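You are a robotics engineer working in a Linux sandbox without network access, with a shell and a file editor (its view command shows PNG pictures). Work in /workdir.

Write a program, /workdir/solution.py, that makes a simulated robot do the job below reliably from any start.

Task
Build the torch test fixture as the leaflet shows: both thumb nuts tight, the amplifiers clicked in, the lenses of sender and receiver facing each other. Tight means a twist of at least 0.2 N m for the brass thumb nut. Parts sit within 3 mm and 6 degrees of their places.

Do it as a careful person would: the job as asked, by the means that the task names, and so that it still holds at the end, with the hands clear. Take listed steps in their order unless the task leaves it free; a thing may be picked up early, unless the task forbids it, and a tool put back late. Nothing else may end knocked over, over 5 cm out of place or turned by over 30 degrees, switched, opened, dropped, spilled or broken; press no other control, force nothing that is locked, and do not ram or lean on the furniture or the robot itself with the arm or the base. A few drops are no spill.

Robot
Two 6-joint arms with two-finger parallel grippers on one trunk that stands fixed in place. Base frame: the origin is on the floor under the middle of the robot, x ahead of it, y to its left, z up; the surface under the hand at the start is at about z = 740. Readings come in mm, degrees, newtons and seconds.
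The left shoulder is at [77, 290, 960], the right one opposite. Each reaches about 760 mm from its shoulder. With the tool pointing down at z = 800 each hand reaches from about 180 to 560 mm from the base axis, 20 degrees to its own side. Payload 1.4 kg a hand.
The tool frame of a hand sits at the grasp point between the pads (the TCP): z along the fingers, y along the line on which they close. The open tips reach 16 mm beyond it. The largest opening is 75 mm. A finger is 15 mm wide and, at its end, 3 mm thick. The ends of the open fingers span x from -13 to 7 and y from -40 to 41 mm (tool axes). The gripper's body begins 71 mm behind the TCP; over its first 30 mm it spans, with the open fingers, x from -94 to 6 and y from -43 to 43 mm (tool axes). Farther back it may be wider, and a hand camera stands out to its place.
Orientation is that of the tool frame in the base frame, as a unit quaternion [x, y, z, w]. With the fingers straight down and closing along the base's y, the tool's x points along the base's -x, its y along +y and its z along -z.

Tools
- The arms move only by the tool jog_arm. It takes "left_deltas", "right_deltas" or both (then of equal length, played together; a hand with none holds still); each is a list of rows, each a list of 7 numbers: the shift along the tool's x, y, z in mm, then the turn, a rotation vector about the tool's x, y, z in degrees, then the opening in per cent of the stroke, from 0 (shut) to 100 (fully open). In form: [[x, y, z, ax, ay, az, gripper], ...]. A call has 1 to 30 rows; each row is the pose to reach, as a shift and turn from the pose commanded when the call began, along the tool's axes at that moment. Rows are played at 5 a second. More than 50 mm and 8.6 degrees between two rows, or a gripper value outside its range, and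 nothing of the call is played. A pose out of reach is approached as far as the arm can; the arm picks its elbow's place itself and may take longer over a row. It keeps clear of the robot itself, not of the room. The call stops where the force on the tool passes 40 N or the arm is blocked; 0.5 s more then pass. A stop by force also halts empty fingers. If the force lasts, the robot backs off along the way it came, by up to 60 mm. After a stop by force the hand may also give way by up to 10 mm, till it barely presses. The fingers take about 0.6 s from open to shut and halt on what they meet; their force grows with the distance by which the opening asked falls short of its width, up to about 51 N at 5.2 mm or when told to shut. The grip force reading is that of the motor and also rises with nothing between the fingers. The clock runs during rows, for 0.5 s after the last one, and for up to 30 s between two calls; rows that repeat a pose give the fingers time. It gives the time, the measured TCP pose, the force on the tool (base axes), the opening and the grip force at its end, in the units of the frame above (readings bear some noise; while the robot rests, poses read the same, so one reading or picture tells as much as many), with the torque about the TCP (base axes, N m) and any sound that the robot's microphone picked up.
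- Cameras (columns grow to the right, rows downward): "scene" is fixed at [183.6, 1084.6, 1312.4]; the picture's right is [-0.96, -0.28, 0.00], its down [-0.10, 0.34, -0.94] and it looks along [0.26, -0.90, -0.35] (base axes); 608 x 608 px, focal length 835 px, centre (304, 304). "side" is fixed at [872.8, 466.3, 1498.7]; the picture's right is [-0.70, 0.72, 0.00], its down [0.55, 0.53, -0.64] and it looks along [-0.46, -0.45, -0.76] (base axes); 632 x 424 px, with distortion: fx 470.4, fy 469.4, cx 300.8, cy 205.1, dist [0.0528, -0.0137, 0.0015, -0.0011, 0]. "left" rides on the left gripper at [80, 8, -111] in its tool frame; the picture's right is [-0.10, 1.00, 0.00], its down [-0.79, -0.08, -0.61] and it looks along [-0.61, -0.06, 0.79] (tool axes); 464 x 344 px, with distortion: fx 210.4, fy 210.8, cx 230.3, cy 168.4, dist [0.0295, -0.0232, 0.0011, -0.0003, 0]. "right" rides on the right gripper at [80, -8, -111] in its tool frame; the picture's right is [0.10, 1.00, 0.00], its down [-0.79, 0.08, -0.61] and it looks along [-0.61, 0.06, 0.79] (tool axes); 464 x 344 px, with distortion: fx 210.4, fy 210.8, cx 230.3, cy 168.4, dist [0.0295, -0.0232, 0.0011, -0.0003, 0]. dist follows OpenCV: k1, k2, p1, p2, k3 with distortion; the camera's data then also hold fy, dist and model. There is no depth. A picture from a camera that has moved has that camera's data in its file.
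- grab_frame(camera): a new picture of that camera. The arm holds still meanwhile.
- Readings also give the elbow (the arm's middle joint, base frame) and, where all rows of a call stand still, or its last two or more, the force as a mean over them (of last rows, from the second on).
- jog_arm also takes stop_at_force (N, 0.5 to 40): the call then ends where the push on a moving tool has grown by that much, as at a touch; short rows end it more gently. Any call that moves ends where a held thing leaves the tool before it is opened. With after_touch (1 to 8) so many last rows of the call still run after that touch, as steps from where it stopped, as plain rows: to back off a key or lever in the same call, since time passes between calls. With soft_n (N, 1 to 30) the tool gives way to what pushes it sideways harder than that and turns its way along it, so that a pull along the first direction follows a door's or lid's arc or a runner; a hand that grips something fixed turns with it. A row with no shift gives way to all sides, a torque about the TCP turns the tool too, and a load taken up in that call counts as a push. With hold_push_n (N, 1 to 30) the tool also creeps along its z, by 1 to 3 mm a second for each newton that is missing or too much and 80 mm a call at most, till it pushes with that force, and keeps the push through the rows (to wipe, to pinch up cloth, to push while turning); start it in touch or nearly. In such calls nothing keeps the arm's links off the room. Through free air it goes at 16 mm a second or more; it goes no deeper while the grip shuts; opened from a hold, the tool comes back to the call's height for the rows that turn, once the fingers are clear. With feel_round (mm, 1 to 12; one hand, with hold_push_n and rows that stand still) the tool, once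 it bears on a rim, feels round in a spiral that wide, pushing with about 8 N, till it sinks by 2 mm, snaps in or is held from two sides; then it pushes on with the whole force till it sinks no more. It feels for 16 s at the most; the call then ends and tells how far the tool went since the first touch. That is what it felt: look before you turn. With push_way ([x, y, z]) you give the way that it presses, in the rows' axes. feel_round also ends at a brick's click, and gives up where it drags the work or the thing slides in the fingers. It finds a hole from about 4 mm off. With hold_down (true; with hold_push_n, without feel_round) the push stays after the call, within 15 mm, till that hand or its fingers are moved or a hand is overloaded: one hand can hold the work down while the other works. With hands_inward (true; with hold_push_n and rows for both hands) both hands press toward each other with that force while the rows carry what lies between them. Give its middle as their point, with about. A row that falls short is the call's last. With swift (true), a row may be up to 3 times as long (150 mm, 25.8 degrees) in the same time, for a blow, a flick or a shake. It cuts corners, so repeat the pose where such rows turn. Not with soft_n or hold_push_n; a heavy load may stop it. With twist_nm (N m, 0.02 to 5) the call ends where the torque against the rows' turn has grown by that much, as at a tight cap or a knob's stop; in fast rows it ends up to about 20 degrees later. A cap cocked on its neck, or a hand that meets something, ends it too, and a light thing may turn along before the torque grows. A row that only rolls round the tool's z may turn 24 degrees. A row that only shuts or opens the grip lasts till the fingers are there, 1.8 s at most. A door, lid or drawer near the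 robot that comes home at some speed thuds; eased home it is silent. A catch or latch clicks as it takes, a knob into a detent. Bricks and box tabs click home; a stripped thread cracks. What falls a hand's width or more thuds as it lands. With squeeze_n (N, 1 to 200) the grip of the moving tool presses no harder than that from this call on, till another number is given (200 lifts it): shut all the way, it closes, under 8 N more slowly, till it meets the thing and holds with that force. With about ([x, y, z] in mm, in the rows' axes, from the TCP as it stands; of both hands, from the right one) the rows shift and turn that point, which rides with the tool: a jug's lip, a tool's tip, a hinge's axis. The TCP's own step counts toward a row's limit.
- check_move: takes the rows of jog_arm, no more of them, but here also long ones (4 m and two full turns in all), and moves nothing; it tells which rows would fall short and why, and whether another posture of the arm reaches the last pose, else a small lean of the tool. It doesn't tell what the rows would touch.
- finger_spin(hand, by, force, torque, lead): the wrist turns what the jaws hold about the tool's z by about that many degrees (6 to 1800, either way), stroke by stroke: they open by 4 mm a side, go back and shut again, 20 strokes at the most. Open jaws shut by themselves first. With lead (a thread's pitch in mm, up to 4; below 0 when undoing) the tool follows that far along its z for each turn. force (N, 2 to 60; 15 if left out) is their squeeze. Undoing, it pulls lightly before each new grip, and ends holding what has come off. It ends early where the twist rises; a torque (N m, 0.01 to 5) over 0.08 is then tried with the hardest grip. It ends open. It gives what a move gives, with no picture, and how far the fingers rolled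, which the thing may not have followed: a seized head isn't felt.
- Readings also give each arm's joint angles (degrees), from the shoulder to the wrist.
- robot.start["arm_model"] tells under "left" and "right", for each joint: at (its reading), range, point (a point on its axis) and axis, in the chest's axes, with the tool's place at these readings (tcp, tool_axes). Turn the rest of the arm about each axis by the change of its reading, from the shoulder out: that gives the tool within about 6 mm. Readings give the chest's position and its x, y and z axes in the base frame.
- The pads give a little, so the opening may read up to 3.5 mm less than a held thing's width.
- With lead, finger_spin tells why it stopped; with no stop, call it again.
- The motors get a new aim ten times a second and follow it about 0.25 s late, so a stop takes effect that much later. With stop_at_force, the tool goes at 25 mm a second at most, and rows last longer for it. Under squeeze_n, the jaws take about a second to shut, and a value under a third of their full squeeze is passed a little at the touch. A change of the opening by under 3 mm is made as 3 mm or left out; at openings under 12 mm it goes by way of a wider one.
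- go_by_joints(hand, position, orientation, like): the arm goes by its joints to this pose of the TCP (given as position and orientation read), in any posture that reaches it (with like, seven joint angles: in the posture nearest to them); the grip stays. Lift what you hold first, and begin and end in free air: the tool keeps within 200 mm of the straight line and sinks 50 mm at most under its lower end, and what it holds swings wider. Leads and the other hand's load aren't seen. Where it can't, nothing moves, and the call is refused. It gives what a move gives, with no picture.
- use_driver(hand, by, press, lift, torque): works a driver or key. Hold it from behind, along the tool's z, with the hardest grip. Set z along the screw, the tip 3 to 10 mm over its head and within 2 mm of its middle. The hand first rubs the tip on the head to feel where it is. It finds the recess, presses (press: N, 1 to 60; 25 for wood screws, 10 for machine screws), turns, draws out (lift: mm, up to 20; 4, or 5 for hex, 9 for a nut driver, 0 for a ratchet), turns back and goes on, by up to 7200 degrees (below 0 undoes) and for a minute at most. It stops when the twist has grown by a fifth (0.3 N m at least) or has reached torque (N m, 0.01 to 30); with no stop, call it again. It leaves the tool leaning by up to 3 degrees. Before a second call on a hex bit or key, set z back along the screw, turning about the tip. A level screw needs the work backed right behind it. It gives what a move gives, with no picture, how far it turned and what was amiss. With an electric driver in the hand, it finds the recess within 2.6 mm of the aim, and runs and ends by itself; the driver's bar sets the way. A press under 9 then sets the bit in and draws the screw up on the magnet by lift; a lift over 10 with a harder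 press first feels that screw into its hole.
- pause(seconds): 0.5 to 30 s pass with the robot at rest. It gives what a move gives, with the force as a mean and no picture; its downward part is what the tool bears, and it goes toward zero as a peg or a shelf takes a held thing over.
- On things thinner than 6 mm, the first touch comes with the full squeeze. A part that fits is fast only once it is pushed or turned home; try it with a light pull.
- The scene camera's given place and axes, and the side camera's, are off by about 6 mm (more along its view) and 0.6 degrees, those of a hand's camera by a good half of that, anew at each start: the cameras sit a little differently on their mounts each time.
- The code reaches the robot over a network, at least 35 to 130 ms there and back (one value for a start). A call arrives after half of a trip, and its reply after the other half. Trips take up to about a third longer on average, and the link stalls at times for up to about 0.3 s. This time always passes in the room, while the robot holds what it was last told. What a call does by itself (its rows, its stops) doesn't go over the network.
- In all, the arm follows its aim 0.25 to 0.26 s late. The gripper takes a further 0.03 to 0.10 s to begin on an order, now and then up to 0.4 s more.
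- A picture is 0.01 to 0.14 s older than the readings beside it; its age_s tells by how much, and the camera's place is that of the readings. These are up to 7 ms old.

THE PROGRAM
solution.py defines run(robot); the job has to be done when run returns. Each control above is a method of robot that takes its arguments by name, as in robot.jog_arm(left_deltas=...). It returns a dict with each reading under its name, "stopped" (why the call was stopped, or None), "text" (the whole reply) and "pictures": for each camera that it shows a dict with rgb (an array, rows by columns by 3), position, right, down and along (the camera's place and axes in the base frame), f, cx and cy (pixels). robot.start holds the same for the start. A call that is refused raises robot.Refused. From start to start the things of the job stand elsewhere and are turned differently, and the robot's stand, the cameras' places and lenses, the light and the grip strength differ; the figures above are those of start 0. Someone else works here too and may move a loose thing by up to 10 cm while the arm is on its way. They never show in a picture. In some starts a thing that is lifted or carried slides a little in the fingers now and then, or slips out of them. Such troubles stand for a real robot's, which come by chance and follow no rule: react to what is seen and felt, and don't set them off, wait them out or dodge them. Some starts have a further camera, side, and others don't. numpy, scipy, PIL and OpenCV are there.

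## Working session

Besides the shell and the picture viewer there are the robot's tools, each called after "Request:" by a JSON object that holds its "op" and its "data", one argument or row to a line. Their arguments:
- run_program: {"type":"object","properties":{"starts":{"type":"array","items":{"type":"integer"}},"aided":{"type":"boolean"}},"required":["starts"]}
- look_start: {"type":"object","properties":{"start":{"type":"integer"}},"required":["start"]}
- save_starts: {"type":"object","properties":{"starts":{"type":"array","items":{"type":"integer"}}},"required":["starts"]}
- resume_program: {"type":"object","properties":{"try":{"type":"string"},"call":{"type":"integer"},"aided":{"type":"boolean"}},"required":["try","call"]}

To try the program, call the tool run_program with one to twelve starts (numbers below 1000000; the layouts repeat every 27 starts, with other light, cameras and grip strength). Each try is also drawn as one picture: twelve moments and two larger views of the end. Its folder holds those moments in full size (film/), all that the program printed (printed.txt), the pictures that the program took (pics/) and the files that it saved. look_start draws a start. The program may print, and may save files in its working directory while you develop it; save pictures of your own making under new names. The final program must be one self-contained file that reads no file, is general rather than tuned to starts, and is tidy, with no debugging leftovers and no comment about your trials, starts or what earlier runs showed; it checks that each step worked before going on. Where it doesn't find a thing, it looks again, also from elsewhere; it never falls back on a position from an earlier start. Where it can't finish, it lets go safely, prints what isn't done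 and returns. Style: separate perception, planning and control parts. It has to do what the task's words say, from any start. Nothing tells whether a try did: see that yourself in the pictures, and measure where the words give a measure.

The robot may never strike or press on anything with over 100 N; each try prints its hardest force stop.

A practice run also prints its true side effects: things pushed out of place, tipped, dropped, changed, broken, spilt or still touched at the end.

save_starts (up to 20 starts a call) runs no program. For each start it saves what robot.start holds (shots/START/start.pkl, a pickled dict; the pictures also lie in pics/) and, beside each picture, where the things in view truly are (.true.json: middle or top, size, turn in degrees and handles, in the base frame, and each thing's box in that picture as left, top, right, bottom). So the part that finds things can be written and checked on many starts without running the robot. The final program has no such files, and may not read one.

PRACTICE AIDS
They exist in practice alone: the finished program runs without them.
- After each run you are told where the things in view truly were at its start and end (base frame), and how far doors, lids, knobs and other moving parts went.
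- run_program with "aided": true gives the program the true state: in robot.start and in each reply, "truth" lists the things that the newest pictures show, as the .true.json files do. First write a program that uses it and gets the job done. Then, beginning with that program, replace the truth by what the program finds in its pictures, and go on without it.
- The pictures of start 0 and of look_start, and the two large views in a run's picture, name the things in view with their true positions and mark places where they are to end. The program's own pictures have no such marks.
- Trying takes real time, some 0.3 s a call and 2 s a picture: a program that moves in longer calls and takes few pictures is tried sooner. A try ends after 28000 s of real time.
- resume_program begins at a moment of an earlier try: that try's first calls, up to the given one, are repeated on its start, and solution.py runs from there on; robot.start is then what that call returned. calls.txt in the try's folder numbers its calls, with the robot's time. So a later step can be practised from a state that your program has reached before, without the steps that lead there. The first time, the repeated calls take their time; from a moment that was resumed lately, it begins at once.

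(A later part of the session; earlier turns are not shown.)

Request:
{"op": "run_program", "data": {
  "starts": [336,339,341,344],
  "aided": true
}}

```text
start 336: the program ran to its end; ended at 1351 s after 678 calls; force stops 0; side effects: none; picture: runs/041_start336/film.png
truly, at the start (base frame, mm): buffer middle [407.0, 313.0, 758.0], turned 151.0 degrees; buffer middle [348.0, 194.0, 750.0], turned 114.0 degrees; buffer middle [348.0, -3.0, 750.0], turned 0.0 degrees; buffer middle [476.0, 264.0, 758.0], turned 158.0 degrees; nest plate middle [410.0, 60.0, 764.0], turned -90.0 degrees; barrel holder middle [723.0, 239.0, 761.0], turned 92.0 degrees; head nest middle [410.0, 203.0, 762.0], turned -90.0 degrees; setting gauge middle [375.0, -87.0, 794.0], turned -105.0 degrees; acrylic post middle [653.0, 131.0, 773.0], turned 180.0 degrees; beam sender middle [341.0, -170.0, 756.0], turned 130.0 degrees; acrylic post middle [487.0, -109.0, 781.0], turned -37.0 degrees; beam receiver middle [534.0, -247.0, 757.0], turned 126.0 degrees; brass thumb nut middle [351.0, 353.0, 750.0], turned -134.0 degrees; brass thumb nut middle [612.0, 358.0, 752.0], turned 166.0 degrees; fibre amplifier middle [468.0, 22.0, 755.0], turned 91.0 degrees; fibre amplifier middle [489.0, -196.0, 755.0], turned 92.0 degrees
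truly, at the end (base frame, mm): buffer middle [593.0, 174.0, 772.0], turned 135.0 degrees; buffer middle [559.0, 175.0, 772.0], turned 101.0 degrees; buffer middle [593.0, 24.0, 772.0], turned -7.0 degrees; buffer middle [559.0, 24.0, 772.0], turned 128.0 degrees; nest plate middle [576.0, 100.0, 786.0], turned -90.0 degrees; barrel holder middle [723.0, 239.0, 761.0], turned 92.0 degrees; head nest middle [410.0, 203.0, 762.0], turned -90.0 degrees; setting gauge middle [375.0, -87.0, 794.0], turned -105.0 degrees; acrylic post middle [653.0, 131.0, 773.0], turned 180.0 degrees; beam sender middle [339.0, -170.0, 755.0], turned 130.0 degrees; acrylic post middle [487.0, -109.0, 781.0], turned -37.0 degrees; beam receiver middle [532.0, -248.0, 757.0], turned 123.0 degrees; brass thumb nut middle [559.0, 174.0, 799.0], turned -173.0 degrees; brass thumb nut middle [593.0, 24.0, 799.0], turned 27.0 degrees; fibre amplifier middle [468.0, 22.0, 755.0], turned 91.0 degrees; fibre amplifier middle [489.0, -196.0, 755.0], turned 92.0 degrees
The fixture is built.

start 339: the program ran to its end; ended at 1219 s after 670 calls; force stops 0; side effects: none; picture: runs/041_start339/film.png
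truly, at the start (base frame, mm): buffer middle [406.0, 278.0, 758.0], turned -87.0 degrees; buffer middle [550.0, 231.0, 758.0], turned -173.0 degrees; buffer middle [419.0, 181.0, 758.0], turned -18.0 degrees; buffer middle [299.0, 171.0, 750.0], turned -37.0 degrees; nest plate middle [360.0, 10.0, 764.0], turned -90.0 degrees; barrel holder middle [663.0, 223.0, 761.0], turned 95.0 degrees; head nest middle [365.0, 198.0, 762.0], turned 83.0 degrees; setting gauge middle [376.0, -348.0, 756.0], turned 3.0 degrees; acrylic post middle [422.0, -181.0, 781.0], turned 173.0 degrees; beam sender middle [516.0, -300.0, 752.0], turned -102.0 degrees; acrylic post middle [296.0, -227.0, 773.0], turned -34.0 degrees; beam receiver middle [449.0, -254.0, 761.0], turned 127.0 degrees; brass thumb nut middle [487.0, 224.0, 757.0], turned -25.0 degrees; brass thumb nut middle [448.0, 273.0, 757.0], turned 141.0 degrees; fibre amplifier middle [336.0, -198.0, 755.0], turned -76.0 degrees; fibre amplifier middle [387.0, -103.0, 755.0], turned -163.0 degrees
truly, at the end (base frame, mm): buffer middle [543.0, 125.0, 772.0], turned -97.0 degrees; buffer middle [543.0, -25.0, 772.0], turned -172.0 degrees; buffer middle [509.0, 125.0, 772.0], turned -6.0 degrees; buffer middle [509.0, -25.0, 772.0], turned -71.0 degrees; nest plate middle [526.0, 50.0, 786.0], turned -90.0 degrees; barrel holder middle [663.0, 223.0, 761.0], turned 95.0 degrees; head nest middle [365.0, 198.0, 762.0], turned 83.0 degrees; setting gauge middle [376.0, -348.0, 756.0], turned 3.0 degrees; acrylic post middle [422.0, -181.0, 781.0], turned 173.0 degrees; beam sender middle [516.0, -300.0, 752.0], turned -102.0 degrees; acrylic post middle [296.0, -227.0, 773.0], turned -34.0 degrees; beam receiver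 middle [449.0, -254.0, 761.0], turned 127.0 degrees; brass thumb nut middle [543.0, -25.0, 799.0], turned -86.0 degrees; brass thumb nut middle [509.0, 125.0, 799.0], turned 57.0 degrees; fibre amplifier middle [336.0, -198.0, 755.0], turned -76.0 degrees; fibre amplifier middle [387.0, -103.0, 755.0], turned -163.0 degrees
Trying again: stopped in row 5 (left hand): the held thing left the tool; the commanded pose is now the measured one
Trying again: the nest plate has slipped out of the hand
The fixture is built.

start 341: the program ran to its end; ended at 1676 s after 891 calls; force stops 0; side effects: none; picture: runs/041_start341/film.png
truly, at the start (base frame, mm): buffer middle [405.0, 259.0, 750.0], turned -115.0 degrees; buffer middle [487.0, 270.0, 747.0], turned -7.0 degrees; buffer middle [350.0, 246.0, 750.0], turned -3.0 degrees; buffer middle [463.0, 34.0, 758.0], turned 180.0 degrees; nest plate middle [410.0, -40.0, 764.0], turned -90.0 degrees; barrel holder middle [439.0, 183.0, 784.0], turned 16.0 degrees; head nest middle [439.0, 120.0, 762.0], turned -90.0 degrees; setting gauge middle [480.0, -251.0, 794.0], turned -52.0 degrees; acrylic post middle [568.0, -280.0, 781.0], turned 83.0 degrees; beam sender middle [343.0, -297.0, 752.0], turned 41.0 degrees; acrylic post middle [431.0, -216.0, 781.0], turned -45.0 degrees; beam receiver middle [325.0, -127.0, 752.0], turned -162.0 degrees; brass thumb nut middle [662.0, 132.0, 753.0], turned -106.0 degrees; brass thumb nut middle [555.0, 126.0, 757.0], turned -136.0 degrees; fibre amplifier middle [566.0, -339.0, 753.0], turned -153.0 degrees; fibre amplifier middle [653.0, 61.0, 752.0], turned 148.0 degrees
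truly, at the end (base frame, mm): buffer middle [560.0, 75.0, 772.0], turned -79.0 degrees; buffer middle [594.0, 75.0, 772.0], turned 4.0 degrees; buffer middle [559.0, -75.0, 772.0], turned -174.0 degrees; nest plate middle [576.0, 0.0, 786.0], turned -91.0 degrees; barrel holder middle [440.0, 183.0, 784.0], turned 16.0 degrees; head nest middle [440.0, 120.0, 762.0], turned -90.0 degrees; setting gauge middle [480.0, -251.0, 794.0], turned -52.0 degrees; acrylic post middle [568.0, -280.0, 781.0], turned 83.0 degrees; beam sender middle [343.0, -297.0, 752.0], turned 41.0 degrees; acrylic post middle [431.0, -216.0, 781.0], turned -45.0 degrees; beam receiver middle [325.0, -127.0, 752.0], turned -162.0 degrees; brass thumb nut middle [593.0, -75.0, 799.0], turned 164.0 degrees; brass thumb nut middle [560.0, 75.0, 799.0], turned -147.0 degrees; fibre amplifier middle [567.0, -343.0, 752.0], turned -158.0 degrees; fibre amplifier middle [657.0, 61.0, 752.0], turned 150.0 degrees; teal work t-shirt middle [483.0, 457.0, 770.0], its own corners (two of the hem, then the upper outer ends) [[423.0, 456.0, 741.0], [500.0, 519.0, 746.0], [555.0, 555.0, 741.0], [382.0, 495.0, 741.0]], the middle of its top edge [572.0, 553.0, 745.0], 19% lying open
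Trying again: the fingers do not get down to the part
Trying again: the fingers do not get down to the part
Trying again: the fingers do not get down to the part
The fixture is built.

start 344: the program ran to its end; ended at 1259 s after 683 calls; force stops 0; side effects: none; picture: runs/041_start344/film.png
truly, at the start (base frame, mm): buffer middle [550.0, 346.0, 750.0], turned -2.0 degrees; buffer middle [262.0, 342.0, 758.0], turned -52.0 degrees; buffer middle [372.0, 143.0, 758.0], turned 49.0 degrees; buffer middle [240.0, 76.0, 747.0], turned -89.0 degrees; nest plate middle [310.0, 110.0, 764.0], turned -90.0 degrees; barrel holder middle [413.0, 342.0, 784.0], turned 166.0 degrees; head nest middle [538.0, 292.0, 762.0], turned -86.0 degrees; setting gauge middle [380.0, -71.0, 794.0], turned 13.0 degrees; acrylic post middle [438.0, -163.0, 781.0], turned -149.0 degrees; beam sender middle [568.0, 146.0, 753.0], turned -81.0 degrees; acrylic post middle [286.0, -145.0, 781.0], turned 98.0 degrees; beam receiver middle [273.0, -46.0, 761.0], turned -87.0 degrees; brass thumb nut middle [467.0, 285.0, 757.0], turned -8.0 degrees; brass thumb nut middle [239.0, 251.0, 753.0], turned -93.0 degrees; fibre amplifier middle [281.0, -92.0, 755.0], turned 33.0 degrees; fibre amplifier middle [542.0, -188.0, 753.0], turned 93.0 degrees
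truly, at the end (base frame, mm): buffer middle [459.0, 226.0, 772.0], turned -112.0 degrees; buffer middle [459.0, 76.0, 772.0], turned -180.0 degrees; buffer middle [493.0, 225.0, 772.0], turned 22.0 degrees; buffer middle [493.0, 76.0, 772.0], turned 23.0 degrees; nest plate middle [477.0, 150.0, 786.0], turned -90.0 degrees; barrel holder middle [413.0, 342.0, 784.0], turned 166.0 degrees; head nest middle [538.0, 292.0, 762.0], turned -86.0 degrees; setting gauge middle [380.0, -71.0, 794.0], turned 13.0 degrees; acrylic post middle [438.0, -163.0, 781.0], turned -149.0 degrees; beam sender middle [568.0, 146.0, 753.0], turned -81.0 degrees; acrylic post middle [286.0, -145.0, 781.0], turned 98.0 degrees; beam receiver middle [273.0, -46.0, 761.0], turned -87.0 degrees; brass thumb nut middle [460.0, 225.0, 799.0], turned -97.0 degrees; brass thumb nut middle [493.0, 75.0, 799.0], turned 96.0 degrees; fibre amplifier middle [281.0, -92.0, 755.0], turned 33.0 degrees; fibre amplifier middle [542.0, -191.0, 752.0], turned 94.0 degrees
The fixture is built.
```

```bash
cd /workdir && cp bak/solution_0030.py solution.py && cmp solution.py runs/039_start353/solution.py && echo restored && for d in runs/041_*; do echo "## $d"; grep -h -E "YAW|PROBE|FREE|then|probe" $d/log.txt; done; grep -n "FINAL\b" solution.py; sed -n '/def tighten/,/^    def [a-z_]*(self/p' solution.py | head -70
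```

```text
restored
## runs/041_start336
   YAW before -172 after -172 hand turned 5.83 stall False
   PROBE op 24.1 tilt 25 0:-0.02/-0.1/-172.0 2:-0.24/0.3/-173.0 3:-0.43/1.0/-173.0 4:-0.40/1.7/-173.0 5:-0.41/2.3/-174.0
   then -174
   FREE 3:-0.08/2.3/None 5:-0.05/4.1/None
   YAW before 36 after 30 hand turned 6.79 stall False
   PROBE op 24.6 tilt 44 0:-0.08/-0.0/29.0 2:-0.30/0.2/29.0 3:-0.30/0.3/29.0 4:-0.44/0.9/29.0 5:-0.50/1.7/28.0 6:-0.41/3.1/27.0
   then 27
   FREE 3:-0.16/2.1/None 5:-0.07/4.1/None
## runs/041_start339
   YAW before 61 after 59 hand turned 3.9 stall False
   PROBE op 24.5 tilt 10 0:-0.08/-0.0/59.0 2:-0.27/0.2/59.0 3:-0.40/0.4/59.0 4:-0.50/1.0/59.0 5:-0.55/1.6/58.0 6:-0.55/2.3/58.0 8:-0.67/3.9/57.0
   then 57
   FREE 3:-0.10/2.3/None 5:-0.09/4.3/None
   YAW before -83 after -84 hand turned 6.52 stall False
   PROBE op 24.1 tilt 30 0:0.04/0.0/-84.0 2:-0.25/0.5/-84.0 3:-0.27/0.9/-84.0 4:-0.31/1.8/-84.0 5:-0.35/2.4/-84.0 6:-0.39/3.2/-85.0 8:-0.49/4.9/-85.0 11:-0.61/7.6/-86.0
   then -86
   FREE 3:-0.08/2.4/None 5:-0.10/4.4/None
## runs/041_start341
   YAW before -145 after -146 hand turned 5.92 stall False
   PROBE op 24.7 tilt 30 0:-0.01/-0.0/-146.0 2:-0.23/0.6/-146.0 3:-0.39/1.1/-146.0 4:-0.32/2.0/-147.0 5:-0.38/3.0/-147.0 6:-0.35/4.1/-147.0 8:-0.35/5.9/-147.0 11:-0.30/9.1/-148.0
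   then -148
   FREE 3:-0.08/2.3/None 5:-0.07/4.2/None
   YAW before 166 after 166 hand turned 6.7 stall False
   PROBE op 24.7 tilt 36 0:0.05/0.0/166.0 2:-0.15/0.5/166.0 3:-0.23/1.3/166.0 4:-0.25/2.3/166.0 5:-0.21/3.4/166.0 6:-0.22/4.3/166.0 8:-0.25/5.8/166.0 11:-0.42/8.2/166.0 14:-0.56/10.6/165.0 17:-0.60/13.4/164.0
   then 164
   FREE 3:-0.10/2.3/None 5:-0.12/4.2/None
## runs/041_start344
   YAW before -94 after -95 hand turned 5.29 stall False
   PROBE op 24.8 tilt 0 0:-0.00/0.1/-95.0 2:-0.22/0.2/-95.0 3:-0.27/0.4/-95.0 4:-0.38/0.9/-95.0 5:-0.41/1.6/-96.0 6:-0.46/2.6/-96.0 8:-0.41/5.1/-97.0
   then -97
   FREE 3:-0.04/2.1/None 5:-0.05/4.3/None
   YAW before 100 after 98 hand turned 4.54 stall False
   PROBE op 24.8 tilt 10 0:0.02/0.0/98.0 2:-0.28/0.3/98.0 3:-0.33/0.3/98.0 4:-0.46/0.8/98.0 5:-0.52/1.4/97.0 6:-0.54/2.6/97.0 8:-0.50/4.4/96.0
   then 96
   FREE 3:-0.04/2.2/None 5:-0.08/3.9/None
2337:FINAL = Stroke(FULL_SQUEEZE, 7, 1, 0.6)
2338:TIGHTENING = (SEATING, PROVING, FIRM, FINAL)
2630:                nut.fastened, turned = manner is FINAL, turned + angle
    def tighten(self, nut):
        """Runs a nut down its stud in strokes, until it has twice in a row resisted, and then pulls it up firmly.

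        The twist that ends a stroke includes the wrist's own friction, so it is well above that asked for."""
        seat, turned, stalls = nut.seat, 0.0, 0
        while not nut.fastened:
            if turned > 360 * (THREAD_LENGTH / THREAD_PITCH + 4):
                raise Trouble("the thumb nut does not come tight")
            stroke, position = plan_stroke(self.arms, self.bench, nut), nut.position
            if stroke is None:
                raise Trouble("no hand can turn the thumb nut")
            arm, grasp, sweep = stroke
            opening, angle = NUT.widths[0] + FINGER_ROOM, 0.0
            self.place.travel(arm, plan_hover(arm, shifted(grasp, position), self.place.scene(arm), opening), opening)
            self.eyes.look_round(arm)
            self.close_in(arm, shifted(grasp, nut.position))
            for count in range(int(np.ceil(1250 / sweep))):
                if count:
                    self.swing_back(arm, shifted(grasp, nut.position), nut.position, angle)
                thread_left = nut.position[2] - self.bench.goal(seat)[2, 3]
                manner = TIGHTENING[stalls] if stalls or thread_left < THREAD_PITCH * (0.6 + sweep / 360) else RUNNING
                angle, resists = self.stroke(arm, nut, sweep, manner)
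                nut.pose = shifted(nut.pose, -min(THREAD_PITCH * angle / 360, thread_left) * EZ)
                nut.fastened, turned = manner is FINAL, turned + angle
                stalls = stalls + 1 if resists or manner is FIRM else 0
                if nut.fastened:
                    break
            self.place.withdraw(arm)
            self.check_seat(nut, seat, self.eyes.look_round(arm))

    @staticmethod
    def stroke(arm, nut, sweep, manner):
        """Grips a nut and turns it once; returns the angle, and whether the nut stopped the hand."""
        opening, sweep = arm.grip, min(sweep, manner.sweep)
        arm.set_grip(0, manner.squeeze)
        if not NUT.widths[0] - 4 < arm.opening < NUT.widths[0] + 2.5:
            raise Trouble("the fingers did not close on the thumb nut as they should")
        start, resists = arm.tool, False
        try:
            arm.follow(arm.circle(start, nut.position, -sweep * easing(sweep / manner.pace)),
                       extra=arm.bearing(arm.q, 0.8, PAD_CENTRE), **{"twist_nm": manner.twist} if manner.twist else {})
        except Stopped as stop:
            resists = manner is not RUNNING and ("torque" in str(stop) or "left the tool" in str(stop))
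            if not resists:
                raise
        angle = (30 - twist_between(start, arm.tool)[5]) % 360 - 30
        arm.let_go(opening)
        return angle, resists

    @staticmethod
    def swing_back(arm, tool, centre, angle):
        """Takes the open fingers back round a nut, by an angle, to the tool pose at which a stroke begins."""
        arm.follow(arm.circle(tool, centre, angle * (easing(abs(angle) / 7.5) - 1)))
        for _ in range(2):
            if np.any(np.abs(arm.error(tool, PAD_CENTRE)[:3] @ tool[:3, :3]) > (2.5, 3.0, 2.5)):
                arm.reach(tool, PAD_CENTRE)


# ----------------------------------------------------------------------------
# The job: the leaflet's steps in their order
# ----------------------------------------------------------------------------
ATTEMPTS = 16
SETBACKS = (Trouble, ValueError, cv2.error)  # a fit to a poor view can fail in its arithmetic


class Job:
    def __init__(self, robot):
```

```bash
cd /workdir && python3 -m py_compile solution.py && for d in runs/039_*; do cmp solution.py $d/solution.py || echo DIFF $d; done; wc -l solution.py; grep -n -E "open\(|pickle|truth|imwrite|traceback" solution.py; grep -n "^import\|^from" solution.py; tail -n 12 solution.py; for d in runs/039_*; do echo "$d: $(grep -c 'Trying again' $d/printed.txt) retries; $(tail -1 $d/printed.txt)"; done
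```

```text
2783 solution.py
2:import collections
3:import contextlib
4:import copy
5:import functools
6:import itertools
7:from dataclasses import dataclass, field, replace
9:import cv2
10:import numpy as np
11:from scipy.spatial.transform import Rotation
    job = Job(robot)
    try:
        job.place.set_up()
        job.build()
    except SETBACKS as trouble:
        print("Stopping:", trouble)
    try:
        job.finish()
    except SETBACKS as trouble:
        print("Could not clear away:", trouble)
    missing = [seat.kind.name for seat in job.seats if not job.is_done(seat)]
    print("Not done: " + ", ".join(missing) if missing else "The fixture is built.")
runs/039_start351: 2 retries; The fixture is built.
runs/039_start353: 3 retries; The fixture is built.
runs/039_start354: 0 retries; The fixture is built.
runs/039_start359: 1 retries; The fixture is built.
runs/039_start360: 1 retries; The fixture is built.
runs/039_start362: 1 retries; The fixture is built.
runs/039_start363: 1 retries; The fixture is built.
runs/039_start366: 0 retries; The fixture is built.
runs/039_start368: 1 retries; The fixture is built.
runs/039_start369: 0 retries; The fixture is built.
runs/039_start373: 1 retries; The fixture is built.
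runs/039_start375: 1 retries; The fixture is built.
```

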